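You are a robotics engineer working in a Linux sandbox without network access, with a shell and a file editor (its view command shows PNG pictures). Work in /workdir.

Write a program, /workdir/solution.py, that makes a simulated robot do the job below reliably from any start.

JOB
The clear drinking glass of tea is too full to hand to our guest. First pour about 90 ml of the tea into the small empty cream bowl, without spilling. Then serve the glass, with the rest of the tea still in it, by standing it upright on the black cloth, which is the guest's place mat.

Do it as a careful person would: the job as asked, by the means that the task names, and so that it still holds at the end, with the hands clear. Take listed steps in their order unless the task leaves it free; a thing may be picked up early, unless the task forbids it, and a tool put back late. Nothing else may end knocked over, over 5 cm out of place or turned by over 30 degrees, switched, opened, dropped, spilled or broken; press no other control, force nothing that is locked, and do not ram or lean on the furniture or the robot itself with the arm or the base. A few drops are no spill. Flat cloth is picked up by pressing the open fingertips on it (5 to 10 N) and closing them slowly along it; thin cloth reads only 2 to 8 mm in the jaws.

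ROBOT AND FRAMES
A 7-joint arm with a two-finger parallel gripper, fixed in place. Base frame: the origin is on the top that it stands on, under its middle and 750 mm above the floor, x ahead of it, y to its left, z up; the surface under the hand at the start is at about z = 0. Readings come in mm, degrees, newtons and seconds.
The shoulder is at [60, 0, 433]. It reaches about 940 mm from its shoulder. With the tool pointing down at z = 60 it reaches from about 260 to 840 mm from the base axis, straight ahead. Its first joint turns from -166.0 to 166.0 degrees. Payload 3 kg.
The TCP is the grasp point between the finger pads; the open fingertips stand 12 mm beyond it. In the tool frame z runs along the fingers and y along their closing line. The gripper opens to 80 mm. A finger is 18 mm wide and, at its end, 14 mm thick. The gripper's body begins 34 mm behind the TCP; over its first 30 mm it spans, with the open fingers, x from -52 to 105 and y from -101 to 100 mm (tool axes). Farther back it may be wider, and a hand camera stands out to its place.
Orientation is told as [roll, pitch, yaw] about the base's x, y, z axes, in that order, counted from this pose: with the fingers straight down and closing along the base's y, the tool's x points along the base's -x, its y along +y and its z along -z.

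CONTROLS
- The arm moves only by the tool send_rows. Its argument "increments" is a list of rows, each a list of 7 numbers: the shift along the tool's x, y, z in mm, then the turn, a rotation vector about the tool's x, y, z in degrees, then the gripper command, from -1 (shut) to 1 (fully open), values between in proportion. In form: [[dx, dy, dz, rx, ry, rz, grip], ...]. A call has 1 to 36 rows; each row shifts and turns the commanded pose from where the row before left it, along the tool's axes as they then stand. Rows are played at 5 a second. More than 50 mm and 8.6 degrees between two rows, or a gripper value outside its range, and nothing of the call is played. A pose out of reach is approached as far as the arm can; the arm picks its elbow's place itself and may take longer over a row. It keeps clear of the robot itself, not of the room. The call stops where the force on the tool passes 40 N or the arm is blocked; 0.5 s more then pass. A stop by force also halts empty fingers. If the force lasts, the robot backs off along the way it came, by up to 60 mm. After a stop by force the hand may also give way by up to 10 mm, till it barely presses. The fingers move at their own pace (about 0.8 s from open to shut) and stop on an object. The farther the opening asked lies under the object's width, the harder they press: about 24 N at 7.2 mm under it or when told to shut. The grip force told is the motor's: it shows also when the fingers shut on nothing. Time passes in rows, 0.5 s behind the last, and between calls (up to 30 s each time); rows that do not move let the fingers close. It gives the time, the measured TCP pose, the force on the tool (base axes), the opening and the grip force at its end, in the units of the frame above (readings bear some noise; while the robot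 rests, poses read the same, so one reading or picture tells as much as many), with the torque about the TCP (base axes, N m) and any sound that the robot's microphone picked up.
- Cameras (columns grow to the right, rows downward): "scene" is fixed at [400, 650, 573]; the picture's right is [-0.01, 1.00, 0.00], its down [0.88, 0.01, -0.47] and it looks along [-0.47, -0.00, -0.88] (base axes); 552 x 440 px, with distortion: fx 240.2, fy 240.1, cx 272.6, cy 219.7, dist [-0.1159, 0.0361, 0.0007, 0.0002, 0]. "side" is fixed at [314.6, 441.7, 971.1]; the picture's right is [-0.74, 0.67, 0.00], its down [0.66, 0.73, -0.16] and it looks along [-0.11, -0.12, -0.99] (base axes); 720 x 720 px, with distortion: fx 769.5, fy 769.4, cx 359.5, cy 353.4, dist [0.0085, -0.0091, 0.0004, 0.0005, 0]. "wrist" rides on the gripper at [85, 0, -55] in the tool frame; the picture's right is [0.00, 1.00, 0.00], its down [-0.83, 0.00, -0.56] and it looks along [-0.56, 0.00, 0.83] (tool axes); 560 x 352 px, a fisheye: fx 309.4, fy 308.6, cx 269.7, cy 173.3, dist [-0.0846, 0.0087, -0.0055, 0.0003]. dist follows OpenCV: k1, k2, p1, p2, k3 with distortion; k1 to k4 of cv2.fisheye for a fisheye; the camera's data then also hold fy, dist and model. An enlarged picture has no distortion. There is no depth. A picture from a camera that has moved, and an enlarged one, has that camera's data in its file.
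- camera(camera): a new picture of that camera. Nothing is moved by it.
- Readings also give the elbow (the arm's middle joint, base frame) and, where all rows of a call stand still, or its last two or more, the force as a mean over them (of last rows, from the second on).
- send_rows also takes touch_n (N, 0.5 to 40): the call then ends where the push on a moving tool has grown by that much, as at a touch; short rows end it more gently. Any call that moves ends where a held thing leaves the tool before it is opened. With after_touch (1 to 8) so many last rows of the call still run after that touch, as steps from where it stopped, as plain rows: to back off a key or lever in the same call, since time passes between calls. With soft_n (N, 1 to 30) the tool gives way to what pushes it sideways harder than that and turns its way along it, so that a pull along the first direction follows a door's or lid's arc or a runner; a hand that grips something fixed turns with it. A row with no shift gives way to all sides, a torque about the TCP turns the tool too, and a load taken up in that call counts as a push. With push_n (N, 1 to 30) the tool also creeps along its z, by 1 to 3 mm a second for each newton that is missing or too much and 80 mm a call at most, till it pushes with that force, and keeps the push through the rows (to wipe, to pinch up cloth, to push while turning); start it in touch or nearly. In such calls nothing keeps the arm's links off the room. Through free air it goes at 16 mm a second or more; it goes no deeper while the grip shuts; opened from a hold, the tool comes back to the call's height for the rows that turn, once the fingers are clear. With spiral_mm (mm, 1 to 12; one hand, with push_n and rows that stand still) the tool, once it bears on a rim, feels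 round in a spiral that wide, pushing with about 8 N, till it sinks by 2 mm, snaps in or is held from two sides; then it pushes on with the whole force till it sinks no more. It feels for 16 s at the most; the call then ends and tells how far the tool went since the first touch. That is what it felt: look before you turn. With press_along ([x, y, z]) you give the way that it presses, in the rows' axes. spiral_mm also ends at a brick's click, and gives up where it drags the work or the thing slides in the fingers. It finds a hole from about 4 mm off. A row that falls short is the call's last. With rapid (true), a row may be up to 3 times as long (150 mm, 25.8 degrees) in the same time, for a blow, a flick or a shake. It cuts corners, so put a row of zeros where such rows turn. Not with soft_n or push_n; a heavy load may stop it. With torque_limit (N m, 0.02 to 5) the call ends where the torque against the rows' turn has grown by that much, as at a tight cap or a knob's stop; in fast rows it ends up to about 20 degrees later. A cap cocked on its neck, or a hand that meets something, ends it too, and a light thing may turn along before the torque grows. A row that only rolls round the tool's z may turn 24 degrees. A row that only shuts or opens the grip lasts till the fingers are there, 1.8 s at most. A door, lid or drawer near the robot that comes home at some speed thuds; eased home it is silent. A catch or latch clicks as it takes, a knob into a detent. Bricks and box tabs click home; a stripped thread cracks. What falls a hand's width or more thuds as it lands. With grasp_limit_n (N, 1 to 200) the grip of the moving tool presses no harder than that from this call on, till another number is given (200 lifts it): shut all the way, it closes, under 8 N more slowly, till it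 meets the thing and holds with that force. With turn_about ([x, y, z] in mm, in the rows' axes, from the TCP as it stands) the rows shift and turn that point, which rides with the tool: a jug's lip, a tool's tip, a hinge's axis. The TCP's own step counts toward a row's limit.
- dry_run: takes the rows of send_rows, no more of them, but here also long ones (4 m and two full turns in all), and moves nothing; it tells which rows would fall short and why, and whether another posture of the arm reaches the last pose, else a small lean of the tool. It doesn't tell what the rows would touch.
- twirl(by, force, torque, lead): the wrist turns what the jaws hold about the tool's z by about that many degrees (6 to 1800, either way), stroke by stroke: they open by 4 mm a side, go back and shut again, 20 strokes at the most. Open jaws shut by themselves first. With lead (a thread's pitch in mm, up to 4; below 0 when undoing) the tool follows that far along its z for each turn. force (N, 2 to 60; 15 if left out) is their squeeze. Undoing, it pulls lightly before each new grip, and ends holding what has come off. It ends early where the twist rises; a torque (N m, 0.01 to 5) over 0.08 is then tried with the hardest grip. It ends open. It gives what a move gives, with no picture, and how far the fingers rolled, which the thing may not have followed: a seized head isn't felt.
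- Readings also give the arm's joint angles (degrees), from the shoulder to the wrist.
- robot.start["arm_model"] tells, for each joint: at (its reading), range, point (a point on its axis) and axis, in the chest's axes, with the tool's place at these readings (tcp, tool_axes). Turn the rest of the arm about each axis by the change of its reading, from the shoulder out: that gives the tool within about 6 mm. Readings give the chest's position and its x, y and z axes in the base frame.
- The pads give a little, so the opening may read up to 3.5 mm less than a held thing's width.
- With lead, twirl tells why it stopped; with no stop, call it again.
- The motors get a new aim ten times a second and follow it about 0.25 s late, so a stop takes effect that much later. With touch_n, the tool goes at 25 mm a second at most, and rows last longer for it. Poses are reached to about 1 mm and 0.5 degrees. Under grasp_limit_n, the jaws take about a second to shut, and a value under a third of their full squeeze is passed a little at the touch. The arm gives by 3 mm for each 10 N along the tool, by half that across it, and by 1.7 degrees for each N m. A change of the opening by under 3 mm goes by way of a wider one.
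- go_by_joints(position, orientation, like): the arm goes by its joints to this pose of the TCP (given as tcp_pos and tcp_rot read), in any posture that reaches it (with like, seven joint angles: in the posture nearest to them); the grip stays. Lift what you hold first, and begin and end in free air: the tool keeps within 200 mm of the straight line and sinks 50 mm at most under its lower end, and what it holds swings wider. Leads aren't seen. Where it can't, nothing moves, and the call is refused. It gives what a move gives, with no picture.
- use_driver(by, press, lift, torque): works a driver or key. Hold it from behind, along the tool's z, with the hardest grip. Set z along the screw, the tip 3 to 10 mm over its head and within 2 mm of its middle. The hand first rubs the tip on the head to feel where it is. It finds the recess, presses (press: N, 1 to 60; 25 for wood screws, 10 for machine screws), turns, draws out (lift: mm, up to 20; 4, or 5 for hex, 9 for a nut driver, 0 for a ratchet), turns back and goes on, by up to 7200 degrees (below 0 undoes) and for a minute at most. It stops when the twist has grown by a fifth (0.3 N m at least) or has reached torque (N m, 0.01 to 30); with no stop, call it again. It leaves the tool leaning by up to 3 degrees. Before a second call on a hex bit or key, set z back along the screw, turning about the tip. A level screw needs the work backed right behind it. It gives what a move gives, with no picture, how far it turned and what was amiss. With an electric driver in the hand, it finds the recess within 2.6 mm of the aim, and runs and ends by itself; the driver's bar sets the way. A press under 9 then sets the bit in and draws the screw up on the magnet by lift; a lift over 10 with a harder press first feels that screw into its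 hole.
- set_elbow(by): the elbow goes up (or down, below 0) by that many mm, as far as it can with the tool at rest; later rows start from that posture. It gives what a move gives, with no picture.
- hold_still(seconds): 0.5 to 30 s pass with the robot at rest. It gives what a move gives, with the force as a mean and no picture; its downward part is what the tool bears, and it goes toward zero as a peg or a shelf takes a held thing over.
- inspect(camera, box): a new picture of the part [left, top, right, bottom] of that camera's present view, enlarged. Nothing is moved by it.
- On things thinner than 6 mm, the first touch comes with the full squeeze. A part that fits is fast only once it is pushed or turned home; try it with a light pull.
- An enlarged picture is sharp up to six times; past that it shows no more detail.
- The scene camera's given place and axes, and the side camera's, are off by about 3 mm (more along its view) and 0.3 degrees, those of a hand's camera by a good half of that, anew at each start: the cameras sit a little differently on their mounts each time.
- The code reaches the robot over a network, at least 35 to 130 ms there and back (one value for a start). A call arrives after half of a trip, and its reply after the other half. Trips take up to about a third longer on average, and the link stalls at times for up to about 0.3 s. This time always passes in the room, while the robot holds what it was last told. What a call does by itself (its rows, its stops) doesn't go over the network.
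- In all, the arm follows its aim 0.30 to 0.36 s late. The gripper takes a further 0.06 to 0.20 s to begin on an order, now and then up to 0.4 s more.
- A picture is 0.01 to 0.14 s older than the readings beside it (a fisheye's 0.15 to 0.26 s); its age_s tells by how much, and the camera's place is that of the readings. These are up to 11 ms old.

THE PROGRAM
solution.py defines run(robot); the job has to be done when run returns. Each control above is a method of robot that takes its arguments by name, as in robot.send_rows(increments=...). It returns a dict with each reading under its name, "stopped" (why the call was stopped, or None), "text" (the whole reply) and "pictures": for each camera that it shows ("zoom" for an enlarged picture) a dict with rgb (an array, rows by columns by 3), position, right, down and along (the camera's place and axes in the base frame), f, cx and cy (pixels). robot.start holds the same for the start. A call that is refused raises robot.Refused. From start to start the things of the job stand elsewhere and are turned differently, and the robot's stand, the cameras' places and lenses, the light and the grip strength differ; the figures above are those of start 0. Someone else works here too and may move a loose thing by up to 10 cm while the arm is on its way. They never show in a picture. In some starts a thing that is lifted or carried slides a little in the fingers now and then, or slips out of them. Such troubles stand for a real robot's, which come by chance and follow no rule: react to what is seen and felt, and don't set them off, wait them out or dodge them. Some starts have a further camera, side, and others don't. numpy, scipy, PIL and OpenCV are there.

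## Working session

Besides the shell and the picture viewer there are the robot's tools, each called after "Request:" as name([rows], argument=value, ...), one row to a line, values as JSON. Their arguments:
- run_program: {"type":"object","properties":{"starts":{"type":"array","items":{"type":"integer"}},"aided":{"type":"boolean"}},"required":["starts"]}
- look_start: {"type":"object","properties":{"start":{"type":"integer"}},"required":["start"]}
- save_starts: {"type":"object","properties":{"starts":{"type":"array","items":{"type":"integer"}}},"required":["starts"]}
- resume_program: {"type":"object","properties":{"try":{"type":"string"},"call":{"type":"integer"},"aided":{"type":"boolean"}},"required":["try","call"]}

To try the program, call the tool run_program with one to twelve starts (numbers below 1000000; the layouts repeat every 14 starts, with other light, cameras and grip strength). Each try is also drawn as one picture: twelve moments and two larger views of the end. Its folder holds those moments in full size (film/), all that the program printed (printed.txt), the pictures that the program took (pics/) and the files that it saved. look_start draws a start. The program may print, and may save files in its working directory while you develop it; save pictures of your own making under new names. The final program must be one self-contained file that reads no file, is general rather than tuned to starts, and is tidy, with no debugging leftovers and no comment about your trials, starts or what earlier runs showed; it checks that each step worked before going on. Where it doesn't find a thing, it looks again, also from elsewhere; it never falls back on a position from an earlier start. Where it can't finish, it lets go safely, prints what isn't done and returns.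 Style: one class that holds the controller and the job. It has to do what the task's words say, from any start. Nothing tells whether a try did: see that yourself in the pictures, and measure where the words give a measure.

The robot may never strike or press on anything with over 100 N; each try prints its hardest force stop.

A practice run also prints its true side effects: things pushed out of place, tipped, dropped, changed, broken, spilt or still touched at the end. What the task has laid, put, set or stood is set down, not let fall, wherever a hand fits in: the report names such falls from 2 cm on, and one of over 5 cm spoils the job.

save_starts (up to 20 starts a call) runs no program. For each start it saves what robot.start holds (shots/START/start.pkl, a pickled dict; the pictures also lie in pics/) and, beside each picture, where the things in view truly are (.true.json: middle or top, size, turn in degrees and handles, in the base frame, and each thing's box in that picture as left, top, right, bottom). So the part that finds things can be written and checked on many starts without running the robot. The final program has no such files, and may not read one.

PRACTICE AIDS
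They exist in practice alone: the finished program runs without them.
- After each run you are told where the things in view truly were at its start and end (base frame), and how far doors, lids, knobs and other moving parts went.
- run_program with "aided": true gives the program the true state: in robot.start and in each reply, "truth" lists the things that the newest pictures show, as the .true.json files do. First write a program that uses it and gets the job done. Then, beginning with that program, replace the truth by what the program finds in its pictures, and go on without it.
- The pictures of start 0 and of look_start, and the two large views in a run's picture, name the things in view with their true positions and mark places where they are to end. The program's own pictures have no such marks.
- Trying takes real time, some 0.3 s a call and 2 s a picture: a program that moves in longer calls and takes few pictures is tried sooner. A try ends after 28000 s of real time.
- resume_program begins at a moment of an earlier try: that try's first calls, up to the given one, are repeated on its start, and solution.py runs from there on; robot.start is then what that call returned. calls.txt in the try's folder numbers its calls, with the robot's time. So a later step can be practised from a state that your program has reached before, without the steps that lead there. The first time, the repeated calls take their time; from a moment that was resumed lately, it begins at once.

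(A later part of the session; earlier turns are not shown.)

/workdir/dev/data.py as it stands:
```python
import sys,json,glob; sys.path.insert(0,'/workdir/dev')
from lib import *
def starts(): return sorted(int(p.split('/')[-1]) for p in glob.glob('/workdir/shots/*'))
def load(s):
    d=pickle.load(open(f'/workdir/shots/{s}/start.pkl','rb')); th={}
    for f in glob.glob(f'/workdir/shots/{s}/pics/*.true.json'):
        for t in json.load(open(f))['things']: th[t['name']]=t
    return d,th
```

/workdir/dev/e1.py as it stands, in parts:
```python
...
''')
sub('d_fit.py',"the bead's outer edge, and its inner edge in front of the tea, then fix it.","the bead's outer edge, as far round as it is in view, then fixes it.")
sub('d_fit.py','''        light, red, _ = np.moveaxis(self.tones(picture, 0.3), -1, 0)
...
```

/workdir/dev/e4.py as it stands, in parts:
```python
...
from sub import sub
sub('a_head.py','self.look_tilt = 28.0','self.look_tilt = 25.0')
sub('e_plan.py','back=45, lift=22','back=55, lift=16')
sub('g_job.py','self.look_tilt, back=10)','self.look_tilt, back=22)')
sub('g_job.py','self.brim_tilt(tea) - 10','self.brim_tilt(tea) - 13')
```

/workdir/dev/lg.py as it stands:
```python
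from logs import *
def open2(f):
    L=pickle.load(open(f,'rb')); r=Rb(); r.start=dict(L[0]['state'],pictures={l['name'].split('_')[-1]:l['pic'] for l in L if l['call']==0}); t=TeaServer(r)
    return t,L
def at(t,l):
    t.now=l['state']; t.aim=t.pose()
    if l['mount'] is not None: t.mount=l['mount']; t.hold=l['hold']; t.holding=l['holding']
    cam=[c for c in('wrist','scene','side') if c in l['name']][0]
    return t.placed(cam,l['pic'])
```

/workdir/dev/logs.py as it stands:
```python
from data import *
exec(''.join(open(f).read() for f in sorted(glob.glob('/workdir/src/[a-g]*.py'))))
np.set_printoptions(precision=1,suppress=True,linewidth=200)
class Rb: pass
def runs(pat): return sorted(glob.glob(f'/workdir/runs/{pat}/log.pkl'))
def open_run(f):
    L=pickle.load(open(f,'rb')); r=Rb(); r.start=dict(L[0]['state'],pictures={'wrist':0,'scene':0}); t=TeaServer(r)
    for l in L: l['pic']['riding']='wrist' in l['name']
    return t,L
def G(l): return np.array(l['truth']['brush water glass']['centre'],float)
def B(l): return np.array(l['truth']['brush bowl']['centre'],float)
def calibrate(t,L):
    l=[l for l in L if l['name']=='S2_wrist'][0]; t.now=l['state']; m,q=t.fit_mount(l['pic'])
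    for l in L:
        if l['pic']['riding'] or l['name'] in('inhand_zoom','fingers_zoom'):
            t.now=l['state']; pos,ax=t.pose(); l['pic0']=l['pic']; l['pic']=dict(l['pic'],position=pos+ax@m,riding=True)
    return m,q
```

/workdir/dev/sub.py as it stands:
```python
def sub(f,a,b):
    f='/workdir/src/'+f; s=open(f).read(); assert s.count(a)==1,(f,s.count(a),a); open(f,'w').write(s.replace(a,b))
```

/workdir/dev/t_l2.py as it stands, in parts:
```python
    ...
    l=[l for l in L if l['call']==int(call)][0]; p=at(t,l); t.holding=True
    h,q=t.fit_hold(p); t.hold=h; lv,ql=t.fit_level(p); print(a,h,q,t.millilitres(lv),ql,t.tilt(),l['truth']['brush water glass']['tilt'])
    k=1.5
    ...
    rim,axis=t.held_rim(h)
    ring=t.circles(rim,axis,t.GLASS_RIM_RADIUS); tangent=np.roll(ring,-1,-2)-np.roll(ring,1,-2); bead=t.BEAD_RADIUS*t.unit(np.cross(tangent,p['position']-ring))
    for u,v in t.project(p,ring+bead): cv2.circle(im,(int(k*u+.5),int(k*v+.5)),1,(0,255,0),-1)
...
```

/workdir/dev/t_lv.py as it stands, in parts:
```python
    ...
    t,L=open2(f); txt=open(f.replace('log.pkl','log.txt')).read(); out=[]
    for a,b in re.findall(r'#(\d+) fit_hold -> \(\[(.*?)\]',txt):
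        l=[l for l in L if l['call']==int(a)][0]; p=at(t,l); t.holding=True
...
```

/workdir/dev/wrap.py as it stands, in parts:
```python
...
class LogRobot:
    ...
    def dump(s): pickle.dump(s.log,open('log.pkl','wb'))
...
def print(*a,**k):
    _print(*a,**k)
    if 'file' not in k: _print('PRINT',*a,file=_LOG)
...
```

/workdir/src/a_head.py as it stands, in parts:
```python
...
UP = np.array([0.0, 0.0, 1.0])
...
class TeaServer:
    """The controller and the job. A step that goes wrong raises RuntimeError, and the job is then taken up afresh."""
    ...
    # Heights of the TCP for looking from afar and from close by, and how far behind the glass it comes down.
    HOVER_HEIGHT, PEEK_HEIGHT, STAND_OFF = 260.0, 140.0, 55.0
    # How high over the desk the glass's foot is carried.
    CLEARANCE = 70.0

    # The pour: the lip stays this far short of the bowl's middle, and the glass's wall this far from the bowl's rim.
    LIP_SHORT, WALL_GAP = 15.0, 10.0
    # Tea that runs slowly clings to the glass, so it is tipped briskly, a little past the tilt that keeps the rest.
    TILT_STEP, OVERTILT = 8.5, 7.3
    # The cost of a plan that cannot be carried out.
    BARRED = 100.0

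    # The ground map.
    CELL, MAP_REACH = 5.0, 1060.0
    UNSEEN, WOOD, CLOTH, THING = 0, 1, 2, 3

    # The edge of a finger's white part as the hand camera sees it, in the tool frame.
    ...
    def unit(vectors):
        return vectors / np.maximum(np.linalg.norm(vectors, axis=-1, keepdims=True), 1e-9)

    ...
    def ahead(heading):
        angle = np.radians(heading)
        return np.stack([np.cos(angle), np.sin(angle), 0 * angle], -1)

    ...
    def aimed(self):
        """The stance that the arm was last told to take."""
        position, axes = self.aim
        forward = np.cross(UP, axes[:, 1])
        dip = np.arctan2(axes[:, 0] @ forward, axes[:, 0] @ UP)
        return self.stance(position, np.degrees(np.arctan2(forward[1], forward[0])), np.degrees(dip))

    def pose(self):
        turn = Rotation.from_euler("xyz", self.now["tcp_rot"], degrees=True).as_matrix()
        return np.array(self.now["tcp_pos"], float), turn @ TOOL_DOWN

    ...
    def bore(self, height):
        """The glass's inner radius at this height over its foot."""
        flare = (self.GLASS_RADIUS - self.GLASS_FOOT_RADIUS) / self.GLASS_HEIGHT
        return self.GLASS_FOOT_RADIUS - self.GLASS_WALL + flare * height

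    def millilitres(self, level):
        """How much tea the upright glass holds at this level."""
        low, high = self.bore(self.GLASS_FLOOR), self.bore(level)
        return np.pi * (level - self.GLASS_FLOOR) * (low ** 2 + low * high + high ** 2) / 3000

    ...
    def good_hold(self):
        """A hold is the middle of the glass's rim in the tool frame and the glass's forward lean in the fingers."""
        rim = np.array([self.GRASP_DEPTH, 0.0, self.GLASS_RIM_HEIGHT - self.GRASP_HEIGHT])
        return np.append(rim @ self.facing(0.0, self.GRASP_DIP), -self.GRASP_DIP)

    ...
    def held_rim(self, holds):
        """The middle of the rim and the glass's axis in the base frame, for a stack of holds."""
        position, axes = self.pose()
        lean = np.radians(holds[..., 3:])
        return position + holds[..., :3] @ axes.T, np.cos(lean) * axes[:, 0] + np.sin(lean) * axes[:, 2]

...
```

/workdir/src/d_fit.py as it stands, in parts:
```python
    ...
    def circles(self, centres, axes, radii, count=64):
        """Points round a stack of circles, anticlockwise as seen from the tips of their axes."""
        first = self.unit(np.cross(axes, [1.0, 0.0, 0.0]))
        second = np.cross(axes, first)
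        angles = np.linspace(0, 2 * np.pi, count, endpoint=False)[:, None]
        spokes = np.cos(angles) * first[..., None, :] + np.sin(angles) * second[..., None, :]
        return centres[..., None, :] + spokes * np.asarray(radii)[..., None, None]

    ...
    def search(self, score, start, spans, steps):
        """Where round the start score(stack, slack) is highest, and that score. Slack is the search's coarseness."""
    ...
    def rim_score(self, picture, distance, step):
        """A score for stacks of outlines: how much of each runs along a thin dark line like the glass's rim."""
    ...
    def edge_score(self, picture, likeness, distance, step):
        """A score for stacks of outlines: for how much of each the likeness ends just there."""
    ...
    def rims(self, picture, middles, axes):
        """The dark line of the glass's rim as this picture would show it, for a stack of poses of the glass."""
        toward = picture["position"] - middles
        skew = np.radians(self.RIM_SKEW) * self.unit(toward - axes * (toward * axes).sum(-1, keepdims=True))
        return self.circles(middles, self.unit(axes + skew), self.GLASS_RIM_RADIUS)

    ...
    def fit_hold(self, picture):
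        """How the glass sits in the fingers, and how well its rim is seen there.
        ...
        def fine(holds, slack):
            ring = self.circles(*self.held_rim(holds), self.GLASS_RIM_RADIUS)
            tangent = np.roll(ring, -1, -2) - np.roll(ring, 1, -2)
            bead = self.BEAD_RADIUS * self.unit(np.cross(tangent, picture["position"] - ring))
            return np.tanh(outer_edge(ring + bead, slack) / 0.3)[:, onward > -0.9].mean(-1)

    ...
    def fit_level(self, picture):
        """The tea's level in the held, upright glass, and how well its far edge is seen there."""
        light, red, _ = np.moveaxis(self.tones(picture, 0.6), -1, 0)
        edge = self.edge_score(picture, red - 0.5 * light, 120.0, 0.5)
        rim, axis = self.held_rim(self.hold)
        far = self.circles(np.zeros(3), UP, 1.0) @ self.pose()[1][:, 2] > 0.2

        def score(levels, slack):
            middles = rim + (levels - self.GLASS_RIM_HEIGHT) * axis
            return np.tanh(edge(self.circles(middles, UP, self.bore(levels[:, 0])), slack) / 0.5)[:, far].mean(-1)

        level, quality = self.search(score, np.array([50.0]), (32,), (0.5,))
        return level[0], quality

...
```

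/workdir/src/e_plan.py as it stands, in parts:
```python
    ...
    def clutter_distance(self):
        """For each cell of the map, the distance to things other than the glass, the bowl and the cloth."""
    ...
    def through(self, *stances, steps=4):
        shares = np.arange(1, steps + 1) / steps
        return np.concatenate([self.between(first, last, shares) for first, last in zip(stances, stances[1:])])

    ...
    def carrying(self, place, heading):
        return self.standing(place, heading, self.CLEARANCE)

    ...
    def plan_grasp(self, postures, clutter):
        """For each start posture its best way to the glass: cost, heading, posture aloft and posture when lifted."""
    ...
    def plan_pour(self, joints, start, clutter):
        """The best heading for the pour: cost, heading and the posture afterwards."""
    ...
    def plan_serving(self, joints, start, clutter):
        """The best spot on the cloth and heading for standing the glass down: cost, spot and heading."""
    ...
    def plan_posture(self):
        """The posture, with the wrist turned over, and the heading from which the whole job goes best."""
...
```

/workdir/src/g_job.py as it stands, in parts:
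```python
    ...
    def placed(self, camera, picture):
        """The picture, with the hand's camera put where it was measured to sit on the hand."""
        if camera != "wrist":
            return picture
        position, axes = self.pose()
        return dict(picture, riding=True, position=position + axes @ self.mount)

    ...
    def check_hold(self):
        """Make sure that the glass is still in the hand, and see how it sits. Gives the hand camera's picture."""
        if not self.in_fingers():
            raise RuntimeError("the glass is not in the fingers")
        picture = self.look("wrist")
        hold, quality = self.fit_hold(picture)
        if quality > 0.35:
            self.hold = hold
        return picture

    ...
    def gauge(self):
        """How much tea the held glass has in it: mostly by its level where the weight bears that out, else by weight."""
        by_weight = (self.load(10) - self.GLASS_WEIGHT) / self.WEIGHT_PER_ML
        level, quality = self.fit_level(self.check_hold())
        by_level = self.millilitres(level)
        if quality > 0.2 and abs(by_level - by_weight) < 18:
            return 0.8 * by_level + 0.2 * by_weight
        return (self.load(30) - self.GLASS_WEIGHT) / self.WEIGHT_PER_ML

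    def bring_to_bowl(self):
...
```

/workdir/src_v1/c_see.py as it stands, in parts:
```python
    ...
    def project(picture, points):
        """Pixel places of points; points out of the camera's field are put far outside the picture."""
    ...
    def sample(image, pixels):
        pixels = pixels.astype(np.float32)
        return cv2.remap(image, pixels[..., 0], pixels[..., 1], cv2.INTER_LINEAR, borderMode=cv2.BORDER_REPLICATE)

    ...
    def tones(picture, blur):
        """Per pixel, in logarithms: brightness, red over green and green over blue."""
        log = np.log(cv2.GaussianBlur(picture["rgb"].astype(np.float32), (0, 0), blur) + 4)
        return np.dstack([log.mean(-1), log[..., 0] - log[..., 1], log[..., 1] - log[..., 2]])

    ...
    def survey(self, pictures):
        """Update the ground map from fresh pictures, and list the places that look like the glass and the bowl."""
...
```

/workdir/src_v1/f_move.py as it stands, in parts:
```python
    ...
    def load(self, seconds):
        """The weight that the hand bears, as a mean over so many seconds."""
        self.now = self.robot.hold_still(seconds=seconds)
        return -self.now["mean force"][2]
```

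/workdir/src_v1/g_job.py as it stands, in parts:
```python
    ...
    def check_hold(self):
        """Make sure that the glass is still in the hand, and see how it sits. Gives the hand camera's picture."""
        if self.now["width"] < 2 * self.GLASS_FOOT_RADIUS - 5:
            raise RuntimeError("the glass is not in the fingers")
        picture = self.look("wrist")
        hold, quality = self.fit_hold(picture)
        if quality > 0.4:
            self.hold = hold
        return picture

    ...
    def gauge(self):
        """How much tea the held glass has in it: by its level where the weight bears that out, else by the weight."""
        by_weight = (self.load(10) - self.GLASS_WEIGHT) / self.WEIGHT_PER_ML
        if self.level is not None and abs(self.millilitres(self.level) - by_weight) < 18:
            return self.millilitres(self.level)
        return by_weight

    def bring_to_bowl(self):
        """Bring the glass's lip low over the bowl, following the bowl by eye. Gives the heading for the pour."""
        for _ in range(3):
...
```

View /workdir/dev/m.png

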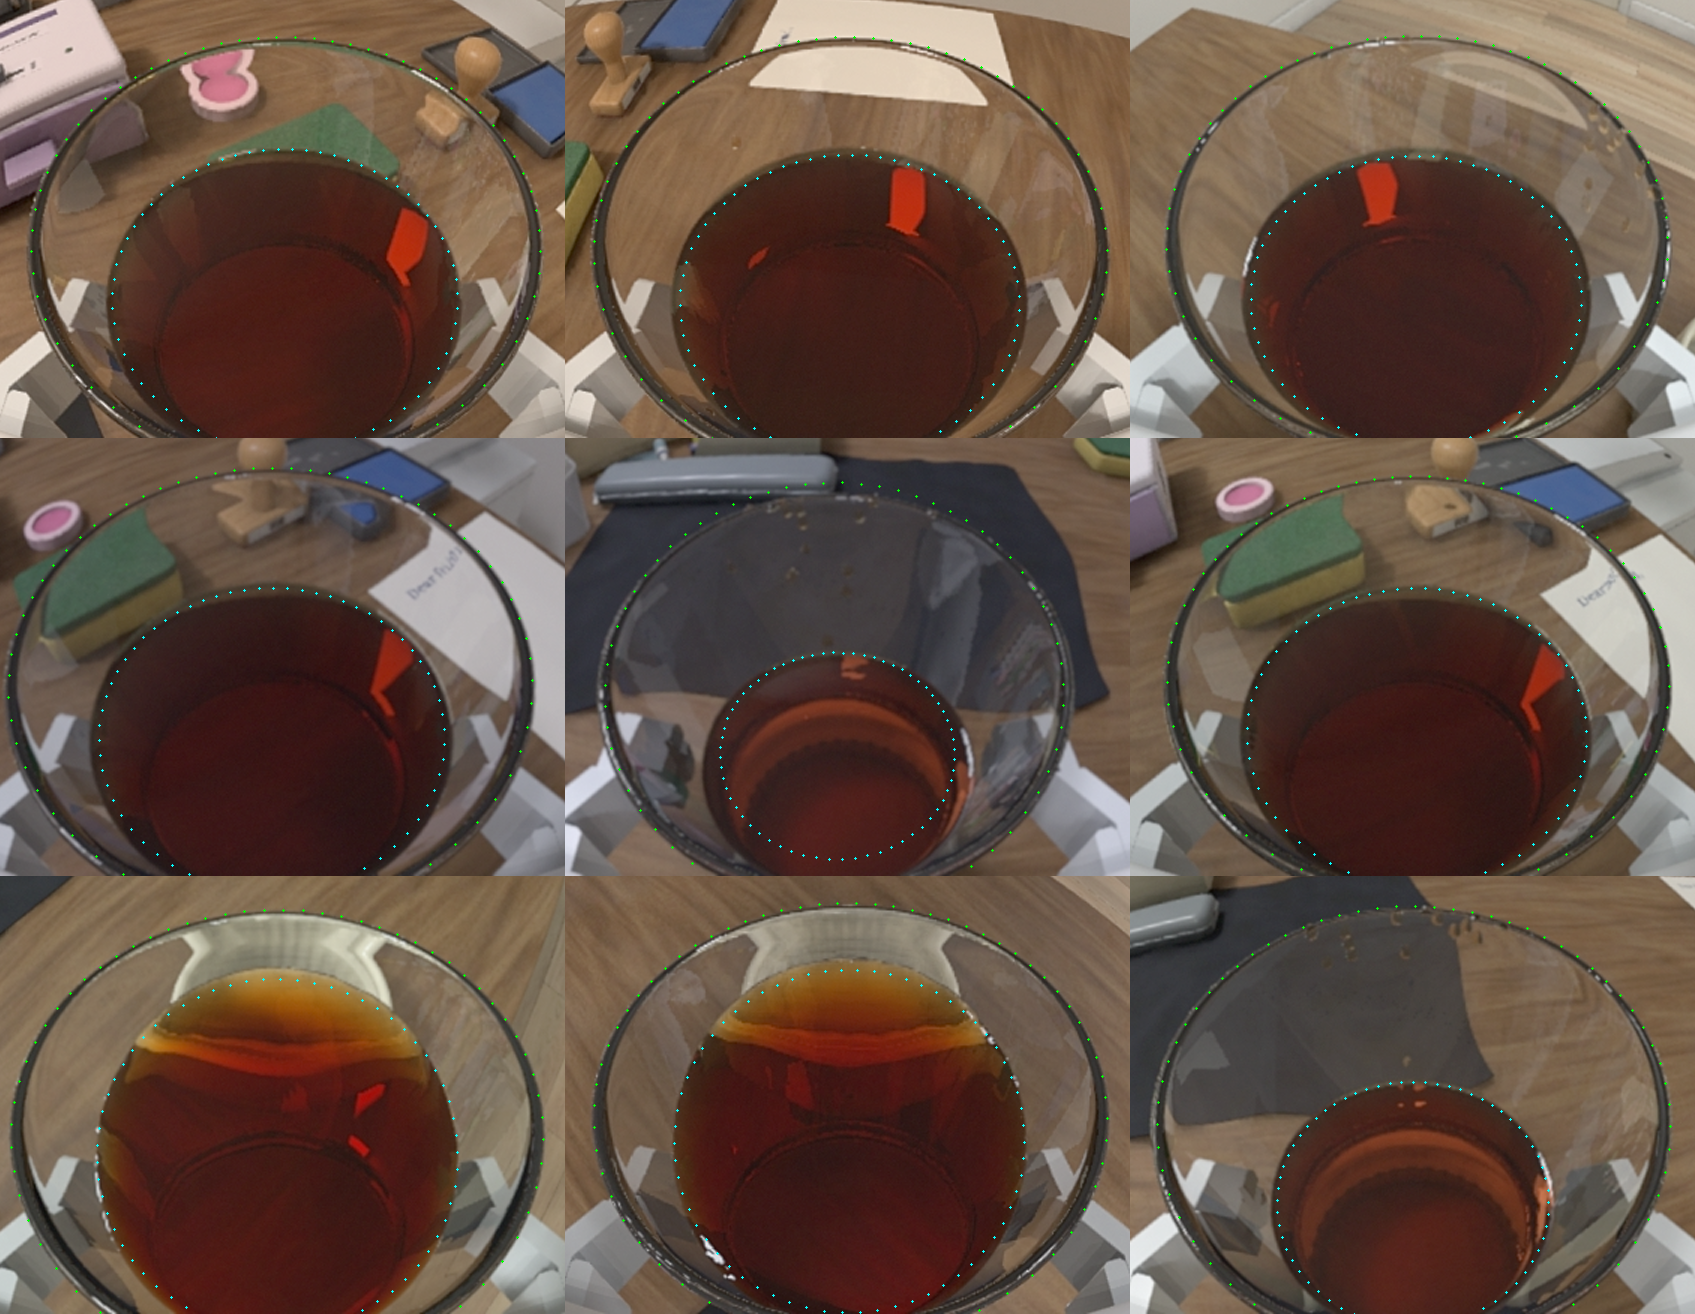

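```bash
cd /workdir; cat > dev/t_h7.py <<'E'
import sys,os; sys.path.insert(0,'dev')
from lg import *
import re
out=[]
for f in sum([runs(p+'*') for p in sys.argv[1:]],[]):
    t,L=open2(f); txt=open(f.replace('log.pkl','log.txt')).read()
    tips=[int(a) for a in re.findall(r'#(\d+) brim_tilt -> 5[6-9]',txt)]
    start={k:v for k,v in t.robot.start.items() if k!='pictures'}; start['pictures']={'wrist':{k:v for k,v in t.robot.start['pictures']['wrist'].items() if k!='rgb'}}
    for a,b in re.findall(r'#(\d+) fit_hold -> \(\[(.*?)\]',txt):
        l=[l for l in L if l['call']==int(a)][0]
        out.append((f.split('/')[-2],start,l,np.array([float(x) for x in b.split(',')]),l['truth'].get('brush water glass'),sum(k<int(a) for k in tips)))
pickle.dump(out,open('dev/holds2.pkl','wb')); print(len(out))
E
python dev/t_h7.py 015 016
cat > dev/t_h8.py <<'E'
import sys,os; sys.path.insert(0,'dev')
from lg import *
D=pickle.load(open('dev/holds2.pkl','rb'))
def variant(self,picture,hold,mode,dark,sat2):
    light,red,green=np.moveaxis(self.tones(picture,0.3),-1,0)
    outer=self.edge_score(picture,-light,240.0,0.5)
    sm=self.tones(picture,1.5); 
    spokes=self.circles(np.zeros(3),self.pose()[1][:,0],1.0); onward=spokes@self.pose()[1][:,2]
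    ring0=self.circles(*self.held_rim(hold),self.GLASS_RIM_RADIUS+6)
    back=self.sample(sm,self.project(picture,ring0[None]))[0,:,0]; isdark=back<np.median(sm[...,0][:,150:400])+dark
    def fine(holds,slack):
        mid,axis=self.held_rim(holds)
        ring=self.circles(mid,axis,self.GLASS_RIM_RADIUS)
        tangent=np.roll(ring,-1,-2)-np.roll(ring,1,-2)
        bead=self.BEAD_RADIUS*self.unit(np.cross(tangent,picture['position']-ring))
        d=outer(ring+bead,slack); s=np.tanh(d/0.3)
        if mode==1: s=np.maximum(s,0)
        if mode==2: s=np.maximum(s,sat2*-s)
        if mode==3: s=np.where(isdark,np.abs(s),s)
        if mode==4: s=np.where(isdark,-s,s)
        return s[:,onward>-0.9].mean(-1)
    return self.search(fine,hold,(3,0.5,3,6),(0.5,0.5,0.5,1))
V=eval(sys.argv[1])
res={v:[[],[],[]] for v in V}
for n,start,l,h,g,lv in D:
    r=Rb(); r.start=start; t=TeaServer(r); p=at(t,l)
    line=t.rim_score(p,90.0,2.0); key=f'dev/rough_{n}_{l["call"]}'
    h0,q0=t.search(lambda holds,slack: line(t.rims(p,*t.held_rim(holds)),slack),t.good_hold()+[-20,0,8,0],(28,0,20,21),(2,1,2,3))
    row=[]
    for v in V:
        hh,q=variant(t,p,h0,*v)
        dip=t.aimed()[4]; est=dip+hh[3]
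        e=est-g['tilt'] if g['tilt']>15 else min(est-g['tilt'],est+g['tilt'],key=lambda x:abs(x))
        rim,ax=t.held_rim(hh); row.append(e)
        res[v][int(g['tilt']>15)].append(e); res[v][2].append([q,*((rim-44.6*ax-np.array(g['centre']))@t.pose()[1])])
    if np.abs(row).max()>2.5: print(n,l['call'],g['tilt'],h0,'%.2f'%q0,np.array(row),flush=True)
for v in V:
    u,tt,q=map(np.array,res[v]); print(v,'tilted %.2f %.2f max %.1f'%(tt.mean(),tt.std(),np.abs(tt).max()),'upright %.2f %.2f'%(u.mean(),u.std()),np.sort(np.abs(u))[-3:],'qmin %.2f'%q[:,0].min(),q[:,1:].mean(0),q[:,1:].std(0))
E
(python dev/t_h8.py "[(0,0,0),(1,0,0),(2,0,0.5)]" > dev/p1.txt &  python dev/t_h8.py "[(2,0,1),(3,0,0),(4,-0.1,0)]" > dev/p2.txt; wait); cat dev/p1.txt dev/p2.txt
```

```text
176
016_start155 66 0 [ 37.8   0.1   8.3 -15. ] 0.55 [0.3 0.6 2.6]
016_start155 106 1 [ 37.    0.    1.1 -20.5] 0.44 [-10.9  -4.1  -4.3]
016_start155 108 1 [ 36.7   0.2   0.7 -21.6] 0.45 [-10.8  -4.2  -4.3]
(0, 0, 0) tilted -0.19 0.76 max 2.1 upright -0.25 1.47 [ 2.5 10.8 10.9] qmin 0.39 [0.6 0.2 1.2] [0.4 0.4 1. ]
(1, 0, 0) tilted -0.19 0.80 max 2.1 upright -0.12 0.78 [2.4 4.1 4.2] qmin 0.50 [0.6 0.2 1.1] [0.4 0.4 0.7]
(2, 0, 0.5) tilted -0.22 0.88 max 2.2 upright -0.02 0.80 [2.6 4.3 4.3] qmin 0.61 [0.6 0.2 1.1] [0.4 0.4 0.7]
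015_start13 61 26 [ 46.    0.3   2.3 -11.8] 0.59 [-3.4 -0.3 -0.3]
015_start13 66 6 [ 43.7   0.3   5.1 -15. ] 0.60 [-0.5  0.1 -4.9]
015_start13 72 0 [ 40.6  -0.1   7.8 -12.2] 0.61 [-2.2 -2.7 -1.7]
015_start13 105 3 [12.6 -0.3  6.5 -8.7] 0.57 [-2.7 -2.7 -0.3]
015_start13 107 3 [12.7 -0.7  6.5 -9. ] 0.58 [ 3.   0.7 -2.1]
015_start13 170 29 [ 45.3   0.1   5.8 -11.7] 0.61 [-3.9  0.5  0.5]
015_start144 68 32 [37.1  0.3  5.6 -6.2] 0.67 [3.4 1.1 1.1]
015_start144 70 27 [37.3  0.3  5.5 -5.8] 0.62 [ 2.7 -0.  -0. ]
015_start146 43 1 [ 44.6   0.2  -0.6 -13.2] 0.50 [-1.9 -3.   0.6]
015_start149 28 28 [ 45.7   0.2  -1.9 -11.4] 0.72 [3.5 0.4 0.4]
016_start152 41 1 [46.1  0.4  0.1 -9.7] 0.66 [2.9 0.8 1.5]
016_start153 27 25 [ 42.9   0.1   4.1 -12.5] 0.68 [-4.5  0.9  0.9]
016_start153 31 24 [ 42.8   0.2   4.2 -13.4] 0.59 [-3.1  0.1  0.1]
016_start153 41 0 [ 42.5  -0.1   4.2 -12.4] 0.55 [-2.6  1.3 -0. ]
016_start155 61 26 [ 40.9   0.3   5.8 -15.2] 0.49 [-4.1 -0.2 -0.2]
016_start155 102 25 [ 38.9   0.3   3.1 -12. ] 0.62 [-2.7  0.4  0.4]
016_start155 108 1 [ 36.7   0.2   0.7 -21.6] 0.45 [-4.5 -5.1 -7.3]
016_start155 116 0 [ 36.    0.1   5.6 -10.9] 0.47 [-0.4 -0.5  3.7]
016_start157 55 1 [ 45.8   0.2  -0.9 -11.9] 0.78 [ 0.6  0.2 -3. ]
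016_start157 72 0 [ 44.8   0.   -0.3 -12.1] 0.58 [-1.3 -0.   3. ]
016_start158 45 1 [ 43.1   0.1   3.3 -12.7] 0.40 [-2.8  0.7  0.6]
016_start159 61 25 [ 45.7   0.5  -1.7 -11.4] 0.71 [-2.7 -0.1  0.8]
016_start159 77 0 [ 39.4   0.3   0.3 -15.7] 0.55 [-1.6 -1.5 -3.2]
(2, 0, 1) tilted -0.80 1.81 max 4.5 upright 0.08 1.25 [2.9 3.  4.5] qmin 0.74 [-0.2  0.1  1.9] [1.  0.5 1.9]
(3, 0, 0) tilted -0.22 0.83 max 2.1 upright -0.07 0.81 [2.7 3.  5.1] qmin 0.64 [0.6 0.3 0.9] [0.4 0.4 0.8]
(4, -0.1, 0) tilted -0.20 0.87 max 2.1 upright -0.17 1.29 [3.7 4.9 7.3] qmin 0.45 [0.7 0.2 0.6] [0.7 0.5 1.2]
```

```bash
cd /workdir; cat > dev/e5.py <<'E'
import sys; sys.path.insert(0,'dev')
from sub import sub
sub('d_fit.py','np.tanh(outer_edge(ring + bead, slack) / 0.3)[:, onward > -0.9]','np.tanh(outer_edge(ring + bead, slack).clip(0) / 0.3)[:, onward > -0.9]')
sub('g_job.py','if quality > 0.35:\n            self.hold','if quality > 0.4:\n            self.hold')
E
python dev/e5.py
cat > dev/t_h9.py <<'E'
import sys,os; sys.path.insert(0,'dev')
from lg import *
D=pickle.load(open('dev/holds2.pkl','rb')); k=int(sys.argv[1]); out={}
for n,start,l,h,g,lv in D[k::2]:
    r=Rb(); r.start=start; t=TeaServer(r); p=at(t,l); out[n,l['call']]=t.fit_hold(p)
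pickle.dump(out,open(f'dev/newholds{k}.pkl','wb'))
E
(python dev/t_h9.py 0 & python dev/t_h9.py 1; wait)
cat > dev/t_l3.py <<'E'
import sys,os; sys.path.insert(0,'dev')
from lg import *
D=pickle.load(open('dev/holds2.pkl','rb')); H={}
for k in(0,1): H.update(pickle.load(open(f'dev/newholds{k}.pkl','rb')))
def variant(self,picture,wr,wg,wl,dist,sat,arc):
    light,red,green=np.moveaxis(self.tones(picture,0.6),-1,0)
    edge=self.edge_score(picture,wr*red+wg*green-wl*light,dist,0.5)
    rim,axis=self.held_rim(self.hold)
    far=self.circles(np.zeros(3),UP,1.0)@self.pose()[1][:,2]>arc
    def score(levels,slack):
        middles=rim+(levels-self.GLASS_RIM_HEIGHT)*axis
        return np.tanh(edge(self.circles(middles,UP,self.bore(levels[:,0])),slack)/sat)[:,far].mean(-1)
    level,quality=self.search(score,np.array([50.0]),(32,),(0.5,))
    return self.millilitres(level[0]),quality
V=eval(sys.argv[1]); res={v:{} for v in V}; Q={v:[] for v in V}
for n,start,l,h,g,tips in D:
    if g['tilt']>12: continue
    r=Rb(); r.start=start; t=TeaServer(r); p=at(t,l); t.hold=H[n,l['call']][0]
    for v in V:
        ml,q=variant(t,p,*v); res[v].setdefault((n,tips) if tips else 0,[]).append(ml); Q[v].append(q)
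for v in V:
    R=res[v]; pre=np.array(R.pop(0)); dev=np.concatenate([np.array(x)-np.median(x) for x in R.values()])
    print(v,'pre %.1f sd %.1f'%(pre.mean(),pre.std()),np.sort(pre)[[0,1,-2,-1]],'post mean %.1f sd %.1f'%(np.mean([np.median(x) for x in R.values()]),dev.std()),np.sort(dev)[[0,1,-2,-1]],'q %.2f'%min(Q[v]))
E
(python dev/t_l3.py "[(1,0,.5,120,.5,.2),(1,0,1,120,.5,.2),(0.5,0,1,120,.5,.2),(0.5,0,1,120,.25,.2),(0.5,0,1,120,.5,-.4),(1,0,.5,60,1,.2)]" > dev/p1.txt & python dev/t_l3.py "[(1,0,1,60,1,.2),(1,0,1,60,1,-.4),(1,1,1,120,.5,.2),(1,0,1,120,.3,-.4),(1,0,1,80,.5,-.4),(1,0,1,80,2,-.4)]" > dev/p2.txt; wait); cat dev/p1.txt dev/p2.txt
```

```text
(1, 0, 0.5, 120, 0.5, 0.2) pre 187.0 sd 3.4 [176.4 176.8 191.  191. ] post mean 99.3 sd 4.9 [-23.1  -4.4   8.3  27.8] q 0.16
(1, 0, 1, 120, 0.5, 0.2) pre 189.2 sd 1.8 [184.7 185.3 192.  192.1] post mean 100.1 sd 9.8 [-25.2  -4.6   8.3  74.5] q 0.22
(0.5, 0, 1, 120, 0.5, 0.2) pre 189.6 sd 1.7 [185.2 186.2 192.3 192.3] post mean 100.3 sd 9.8 [-25.   -4.4   8.   74.2] q 0.22
(0.5, 0, 1, 120, 0.25, 0.2) pre 189.6 sd 2.0 [184.5 185.5 192.6 193.5] post mean 100.9 sd 12.5 [-5.7 -5.6 69.6 74.2] q 0.32
(0.5, 0, 1, 120, 0.5, -0.4) pre 191.2 sd 1.6 [187.2 187.5 193.7 194.1] post mean 100.2 sd 4.9 [-22.4 -13.6  11.3  13.9] q 0.22
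(1, 0, 0.5, 60, 1, 0.2) pre 184.1 sd 2.1 [179.4 179.4 187.4 187.7] post mean 99.1 sd 11.6 [-9.6 -9.3 60.6 65.3] q 0.13
(1, 0, 1, 60, 1, 0.2) pre 185.6 sd 2.2 [180.6 181.1 189.3 189.8] post mean 100.4 sd 11.5 [-9.4 -9.4 60.4 64.3] q 0.18
(1, 0, 1, 60, 1, -0.4) pre 187.5 sd 2.2 [182.8 182.8 191.3 191.8] post mean 100.1 sd 13.1 [-24.1  -8.3  69.6  76.6] q 0.10
(1, 1, 1, 120, 0.5, 0.2) pre 189.5 sd 1.8 [184.8 185.1 192.  192.3] post mean 100.2 sd 9.8 [-25.3  -4.7   8.1  74.3] q 0.24
(1, 0, 1, 120, 0.3, -0.4) pre 190.7 sd 1.9 [186.1 186.5 193.6 194.1] post mean 100.4 sd 9.9 [-14.9 -12.3  13.6  74.2] q 0.33
(1, 0, 1, 80, 0.5, -0.4) pre 189.0 sd 2.3 [183.7 184.3 193.  193.2] post mean 100.5 sd 6.5 [-40.8 -15.6  13.3  13.4] q 0.19
(1, 0, 1, 80, 2, -0.4) pre 189.1 sd 1.8 [184.8 184.9 192.2 192.2] post mean 99.1 sd 6.6 [-38.4 -21.7  11.2  18.4] q 0.08
```

```bash
cd /workdir; cat >> dev/t_l3.py <<'E'
if len(sys.argv)>2:
    for k in res[V[0]]: print(k,*[np.round(res[v][k]).astype(int) for v in V])
E
python dev/t_l3.py "[(1,0,.5,120,.5,.2),(0.5,0,1,120,.5,-.4),(1,0,1,120,.5,-.4),(1,0,1,120,.5,-.1)]" 1
```

```text
(1, 0, 0.5, 120, 0.5, 0.2) pre 187.0 sd 3.4 [176.4 176.8 191.  191. ] post mean 99.3 sd 4.9 [-23.1  -4.4   8.3  27.8] q 0.16
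(0.5, 0, 1, 120, 0.5, -0.4) pre 191.2 sd 1.6 [187.2 187.5 193.7 194.1] post mean 100.2 sd 4.9 [-22.4 -13.6  11.3  13.9] q 0.22
(1, 0, 1, 120, 0.5, -0.4) pre 190.8 sd 1.7 [186.5 187.1 193.4 193.6] post mean 99.9 sd 4.8 [-21.7 -13.   11.7  13.8] q 0.23
(1, 0, 1, 120, 0.5, -0.1) pre 190.1 sd 1.7 [186.  186.3 193.  193.2] post mean 100.5 sd 4.1 [-23.8  -4.8   9.1  12.9] q 0.24
('015_start104', 1) [92 92 91] [95 92 93] [94 92 93] [94 92 92]
('015_start13', 1) [134 134 129 132 132 137 133 132 132 130] [136 137 132 134 135 140 135 135 135 134] [136 136 132 134 135 139 135 134 134 133] [135 136 131 134 134 139 134 134 133 132]
('015_start13', 2) [109 112 108] [112 113 109] [111 113 109] [111 112 108]
('015_start140', 1) [96 98 96] [101  97  97] [101  97  97] [101  97  97]
('015_start144', 1) [89 92 90] [90 92 93] [90 92 93] [90 92 93]
('015_start146', 1) [91 94 92] [95 93 94] [94 93 94] [94 93 93]
('015_start149', 1) [101 102 105] [104 102 106] [103 101 105] [103 101 105]
('016_start150', 1) [105 105 113 137] [107 107  84 118] [106 106  84 118] [105 106 115 117]
('016_start151', 1) [92 93 93 93] [94 95 93 92] [94 94 92 92] [94 94 92 92]
('016_start152', 1) [94 94 90 91] [96 96 90 93] [96 96 90 93] [96 95 91 93]
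('016_start153', 1) [96 94 96 92] [98 98 97 95] [98 97 96 95] [98 97 96 95]
('016_start154', 1) [94 94 96 92] [97 96 96 90] [97 96 93 90] [96 96 93 90]
('016_start155', 1) [104 103 112] [105 104 119] [105 104 119] [104 103 117]
('016_start156', 1) [96 97 95 97] [98 99 97 97] [98 98 97 97] [97 98 96 97]
('016_start157', 1) [90 90 98 67] [92 92 69 67] [92 92 68 67] [ 91  91 100  67]
('016_start158', 1) [96 96 93 97] [98 98 93 99] [98 98 93 99] [98 98 93 98]
('016_start159', 1) [107 107 104 103] [109 109 105 105] [109 109 105 105] [108 109 105 104]
```

```bash
cd /workdir; cat > dev/e6.py <<'E'
import sys; sys.path.insert(0,'dev')
from sub import sub
sub('a_head.py','8.5, 7.3','8.5, 6.9')
sub('d_fit.py','red - 0.5 * light, 120.0','red - light, 120.0')
sub('d_fit.py','[:, 2] > 0.2\n','[:, 2] > -0.1\n')
sub('g_job.py','''        """How much tea the held glass has in it: mostly by its level where the weight bears that out, else by weight."""
        by_weight = (self.load(10) - self.GLASS_WEIGHT) / self.WEIGHT_PER_ML
        level, quality = self.fit_level(self.check_hold())
        by_level = self.millilitres(level)
        if quality > 0.2 and abs(by_level - by_weight) < 18:
            return 0.8 * by_level + 0.2 * by_weight
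        return (self.load(30) - self.GLASS_WEIGHT) / self.WEIGHT_PER_ML
''','''        """How much tea the held glass has in it: by its level where the weight bears that out, else by the weight."""
        for seconds in (10, 30):
            by_weight = (self.load(seconds) - self.GLASS_WEIGHT) / self.WEIGHT_PER_ML
            level, quality = self.fit_level(self.check_hold())
            if quality > 0.2 and abs(self.millilitres(level) - by_weight) < 15:
                return self.millilitres(level)
        return by_weight
''')
E
python dev/e6.py; for s in 150 159 155 157; do echo == $s; grep -v -e MOVED -e plan_pour -e plan_serv -e fit_bowl -e fit_mount runs/016_start$s/log.txt | sed 's/ q \[[^]]*\]//' | grep -B4 -A9 -m1 'PRINT Setback' | cut -c1-170; grep look_for runs/016_start$s/log.txt | cut -c1-100; done
```

```text
== 150
    #25 fit_level -> (62.54, 0.75)  ml 189.7
    #25 gauge -> 189.49 
    #25 brim_tilt -> 39.49 
[26 224s] send_23 t59.5 stopped in row 12: the held thing left the tool; the command [337.2, 578.3, 121.9] F [1.0, 0.1, -0.2] w 0.0 34.8 
PRINT Setback: the hand was stopped in row 12: the held thing left the tool; the commanded pose is now the measured one.
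[27 239s] send_1 t61.0  [335.2, 579.4, 121.8] F [0.3, -0.1, -0.5] w 80.0 0.1 
[28 242s] send_2 t62.2  [336.4, 574.1, 121.8] F [0.3, 0.2, 0.6] w 80.0 0.0 
[29 244s] send_9 t64.7  [346.1, 530.8, 121.5] F [0.2, 0.3, -0.1] w 80.0 0.1 
[30 248s] send_9 t67.2  [366.4, 443.1, 259.1] F [-1.0, 0.1, -0.5] w 80.0 0.0 
    #33 fit_glass -> ([218.6, 777.4, 90.5], 0.10)  err [-66.4, 98.4]
    #34 fit_glass -> ([211.8, 764.2, 90.1], 0.15)  err [-73.2, 85.2]
    #35 fit_glass -> ([282.7, 678.0, 87.7], 0.51)  err [-2.3, -1.0]
    #36 look_for glass bowl -> {glass:[282.7, 678.0], bowl:[373.1, 474.1]} 
[37 281s] go_by t73.4  [228.9, 362.6, 399.7] F [0.2, 1.3, 0.1] w 80.0 0.0 
    #4 look_for glass bowl -> {glass:[204.9, 748.3], bowl:[376.8, 473.7]} 
    #9 look_for glass bowl -> {glass:[205.3, 748.1], bowl:[379.2, 473.4]} 
    #36 look_for glass bowl -> {glass:[282.7, 678.0], bowl:[373.1, 474.1]} 
    #43 look_for glass bowl -> {glass:[282.7, 678.0], bowl:[373.1, 474.1]} 
    #73 look_for -> {} 
    #86 look_for glass -> {glass:[19.7, 459.9]} 
== 159
    #25 fit_level -> (61.95, 0.55)  ml 187.4
    #25 gauge -> 188.27 
    #25 brim_tilt -> 39.79 
[26 261s] send_23 t64.8 stopped in row 16: the held thing left the tool; the command [410.7, 460.3, 127.5] F [0.0, 1.4, 0.1] w 0.1 21.5 
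PRINT Setback: the hand was stopped in row 16: the held thing left the tool; the commanded pose is now the measured one.
[27 299s] send_1 t66.4  [410.5, 462.9, 126.8] F [-0.2, 0.2, 0.4] w 79.9 0.0 
[28 310s] send_2 t67.5  [411.2, 457.5, 126.5] F [-0.1, -0.2, -0.2] w 79.9 0.1 
[29 314s] send_9 t70.0  [426.9, 416.3, 126.0] F [0.3, -0.3, 0.7] w 79.9 0.0 
[30 323s] send_9 t72.6  [457.0, 330.8, 258.4] F [-0.5, 0.2, 0.1] w 79.9 0.0 
    #33 fit_glass -> ([343.4, 758.2, 90.9], 0.06)  err [-55.6, 186.2]
    #34 fit_glass -> ([342.6, 735.4, 89.7], 0.10)  err [-56.4, 163.4]
    #35 fit_glass -> ([395.8, 573.9, 89.8], 0.73)  err [-3.2, 1.9]
    #36 look_for glass bowl -> {glass:[395.8, 573.9], bowl:[332.4, 434.9]} 
[37 355s] go_by t78.3  [266.6, 342.9, 400.1] F [-0.6, 0.1, -0.1] w 79.9 0.1 
    #4 look_for glass bowl -> {glass:[345.7, 765.5], bowl:[333.0, 432.7]} 
    #9 look_for glass bowl -> {glass:[345.6, 765.4], bowl:[333.4, 431.5]} 
    #36 look_for glass bowl -> {glass:[395.8, 573.9], bowl:[332.4, 434.9]} 
    #43 look_for glass bowl -> {glass:[395.7, 573.8], bowl:[332.4, 434.9]} 
    #73 look_for -> {} 
    #85 look_for glass -> {glass:[136.3, 539.0]} 
== 155
[19 149s] send_7 t41.0  [307.5, 740.2, 46.8] F [-1.7, -1.1, 1.7] w 80.4 0.0 
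[20 153s] send_1 t42.9  [308.0, 740.6, 47.0] F [-0.16, -0.62, 0.04] w 74.4 19.8 
    #21 fit_hold -> ([45.4, -0.2, -1.2, -13.9], 0.94)  err [1.1, -0.1, 1.5] tilt 0.1 true 0
[22 191s] send_11 t47.8 stopped in row 11: the held thing left the tool; the command [305.8, 738.3, 116.1] F [0.1, 0.0, 0.4] w 0.2 15.9 
PRINT Setback: the hand was stopped in row 11: the held thing left the tool; the commanded pose is now the measured one.
[23 193s] send_1 t49.4  [305.9, 738.3, 116.2] F [0.5, 0.0, -0.7] w 80.0 0.0 
[24 196s] send_2 t50.5  [301.6, 734.0, 115.8] F [0.6, 0.6, -0.2] w 80.0 0.0 
[25 200s] send_9 t53.0  [274.9, 699.3, 115.5] F [0.3, 0.4, -0.2] w 80.0 0.1 
[26 204s] send_9 t55.6  [218.2, 629.7, 260.0] F [-0.3, -0.2, 0.3] w 80.0 0.1 
    #29 fit_glass -> ([316.5, 741.5, 90.4], 0.55)  err [1.5, -1.5]
    #33 look_for glass bowl -> {glass:[316.5, 741.5]} 
[34 239s] go_by t62.7  [190.7, 377.6, 400.0] F [1.0, 0.2, 0.3] w 80.0 0.1 
    #37 fit_glass -> ([316.5, 741.8, 90.1], 0.58)  err [1.5, -1.2]
    #38 look_for glass bowl -> {glass:[316.5, 741.8], bowl:[212.5, 365.2]} 
    #4 look_for glass bowl -> {glass:[314.8, 744.3], bowl:[212.4, 365.2]} 
    #9 look_for glass bowl -> {glass:[314.8, 744.3], bowl:[211.5, 361.3]} 
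    #33 look_for glass bowl -> {glass:[316.5, 741.5]} 
    #38 look_for glass bowl -> {glass:[316.5, 741.8], bowl:[212.5, 365.2]} 
    #75 look_for glass bowl -> {glass:[316.3, 738.3], bowl:[212.2, 365.0]} 
    #80 look_for glass bowl -> {glass:[316.4, 738.2], bowl:[212.4, 365.2]} 
    #111 look_for -> {} 
    #124 look_for glass -> {glass:[105.3, 561.0]} 
== 157
[20 152s] send_1 t42.6  [329.8, 695.2, 47.5] F [-0.51, -0.41, 0.31] w 75.4 33.7 
    #21 fit_hold -> ([44.9, 0.0, -1.6, -13.3], 0.98)  err [1.1, -0.0, 0.8] tilt 0.9 true 0
[22 195s] send_11 t47.1  [328.9, 694.4, 117.1] F [0.5, -0.3, -4.4] w 77.7 34.1 
    #23 fit_hold -> ([-1.5, 0.2, 15.2, -11.4], 0.78)  err [-0.3, -0.4, 1.0] tilt 2.2 true 2
PRINT Setback: the glass has slid too far in the fingers.
[24 206s] send_2 t49.5  [324.9, 689.8, 117.8] F [-0.5, 0.9, -3.8] w 77.7 34.0 
    #25 fit_hold -> ([-1.6, 0.1, 15.4, -11.8], 0.79)  err [-0.1, -0.8, 1.9] tilt 0.1 true 1
[26 230s] send_25 t54.4 stopped in row 14: the force on the tool changed by as much  [324.6, 689.9, 100.3] F [0.1, 0.5, -3.6] w 77.7 33.5 
[27 251s] send_1 t56.0  [324.6, 689.8, 100.2] F [0.3, -0.8, -0.1] w 80.1 0.1 
[28 257s] send_6 t57.9  [320.8, 685.7, 70.0] F [0.1, -0.5, -0.3] w 80.1 0.0 
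[29 259s] send_9 t60.4  [291.6, 651.3, 71.1] F [0.2, -0.9, 0.4] w 80.1 0.0 
[30 263s] send_11 t63.3  [231.7, 584.1, 260.2] F [-0.2, 0.3, -0.1] w 80.1 0.1 
    #33 fit_glass -> ([328.5, 693.8, 93.2], 0.59)  err [-1.5, -2.2]
    #34 look_for glass bowl -> {glass:[328.5, 693.8], bowl:[375.2, 469.3]} 
    #4 look_for glass bowl -> {glass:[333.8, 699.6], bowl:[374.8, 470.4]} 
    #9 look_for glass bowl -> {glass:[333.8, 699.6], bowl:[375.5, 466.4]} 
    #34 look_for glass bowl -> {glass:[328.5, 693.8], bowl:[375.2, 469.3]} 
    #39 look_for glass bowl -> {glass:[328.5, 693.9], bowl:[375.0, 469.4]} 
    #69 look_for -> {} 
    #82 look_for glass -> {glass:[13.9, 457.9]} 
```

```bash
cd /workdir; cat > dev/t_route.py <<'E'
from logs import *
ims=[]
for s in map(int,sys.argv[2:]):
    d,th=load(s); r=Rb(); r.start=d; t=TeaServer(r)
    t.survey({k:t.placed(k,v) for k,v in d['pictures'].items()})
    t.glass=np.array(th['brush water glass']['centre'][:2],float); t.bowl=np.array(th['brush bowl']['centre'][:2],float)
    t.ground[t.ground==t.UNSEEN]=t.WOOD
    h,q=t.plan_posture(); cl=t.clutter_distance()
    c,h,a,l=t.plan_grasp(q[None],cl)[0]; c2,h2,p=t.plan_pour(l,t.carrying(t.glass,h),cl); c3,sp,h3=t.plan_serving(p,t.carrying(t.bowl,h2),cl)
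    w=t.carrying(t.bowl-140*t.ahead(h2)[:2],h2)
    way=t.through(t.carrying(t.glass,h),w,t.carrying(sp,h3),steps=20)
    im=np.array([[0,0,0],[90,130,170],[40,40,40],[200,200,200]],np.uint8)[t.ground].transpose(1,0,2).copy()
    P=lambda xy: tuple(int(v) for v in (np.array(xy[:2])-t.cells[0,0])/5*2)
    im=cv2.resize(im,None,fx=2,fy=2,interpolation=0)
    cv2.circle(im,P(t.bowl),18,(255,255,255),-1); cv2.circle(im,P(t.glass),15,(0,0,255),-1); cv2.circle(im,P([0,0]),30,(255,0,0),1)
    for x in way: cv2.circle(im,P(x),1,(0,255,0),-1); cv2.line(im,P(x),P(x[:2]-20*t.ahead(x[3])[:2]),(0,255,0))
    cv2.circle(im,P(w),14,(0,255,255),1)
    a,b=P([-250,-50]),P([650,950])
    if s%14==13: im=np.rot90(im,-1).copy()
    im=im[a[1]:b[1],a[0]:b[0]][::-1].copy(); cv2.putText(im,str(s),(5,20),0,.7,(0,255,255),2); ims.append(im)
    dd=np.linalg.norm(way[:20,:2]-t.bowl,axis=-1); print(s,'closest',dd.min().round(),'len before',np.linalg.norm(way[np.argmax(dd<85),:2]-t.glass).round(),flush=True)
cv2.imwrite(f'dev/m{sys.argv[1]}.png',np.hstack(ims))
E
(python dev/t_route.py 0 0 1 2 3 4 5 > dev/p1.txt & python dev/t_route.py 1 6 7 8 9 10 11 > dev/p2.txt; wait); cat dev/p1.txt dev/p2.txt; python -c "
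import cv2,numpy as np
cv2.imwrite('dev/m.png',np.vstack([cv2.imread('dev/m0.png'),cv2.imread('dev/m1.png')]))"
```

```text
0 closest 10.0 len before 207.0
1 closest 135.0 len before 33.0
2 closest 86.0 len before 28.0
3 closest 142.0 len before 18.0
4 closest 52.0 len before 268.0
5 closest 82.0 len before 324.0
6 closest 49.0 len before 335.0
7 closest 14.0 len before 202.0
8 closest 32.0 len before 271.0
9 closest 18.0 len before 323.0
10 closest 6.0 len before 258.0
11 closest 43.0 len before 304.0
```

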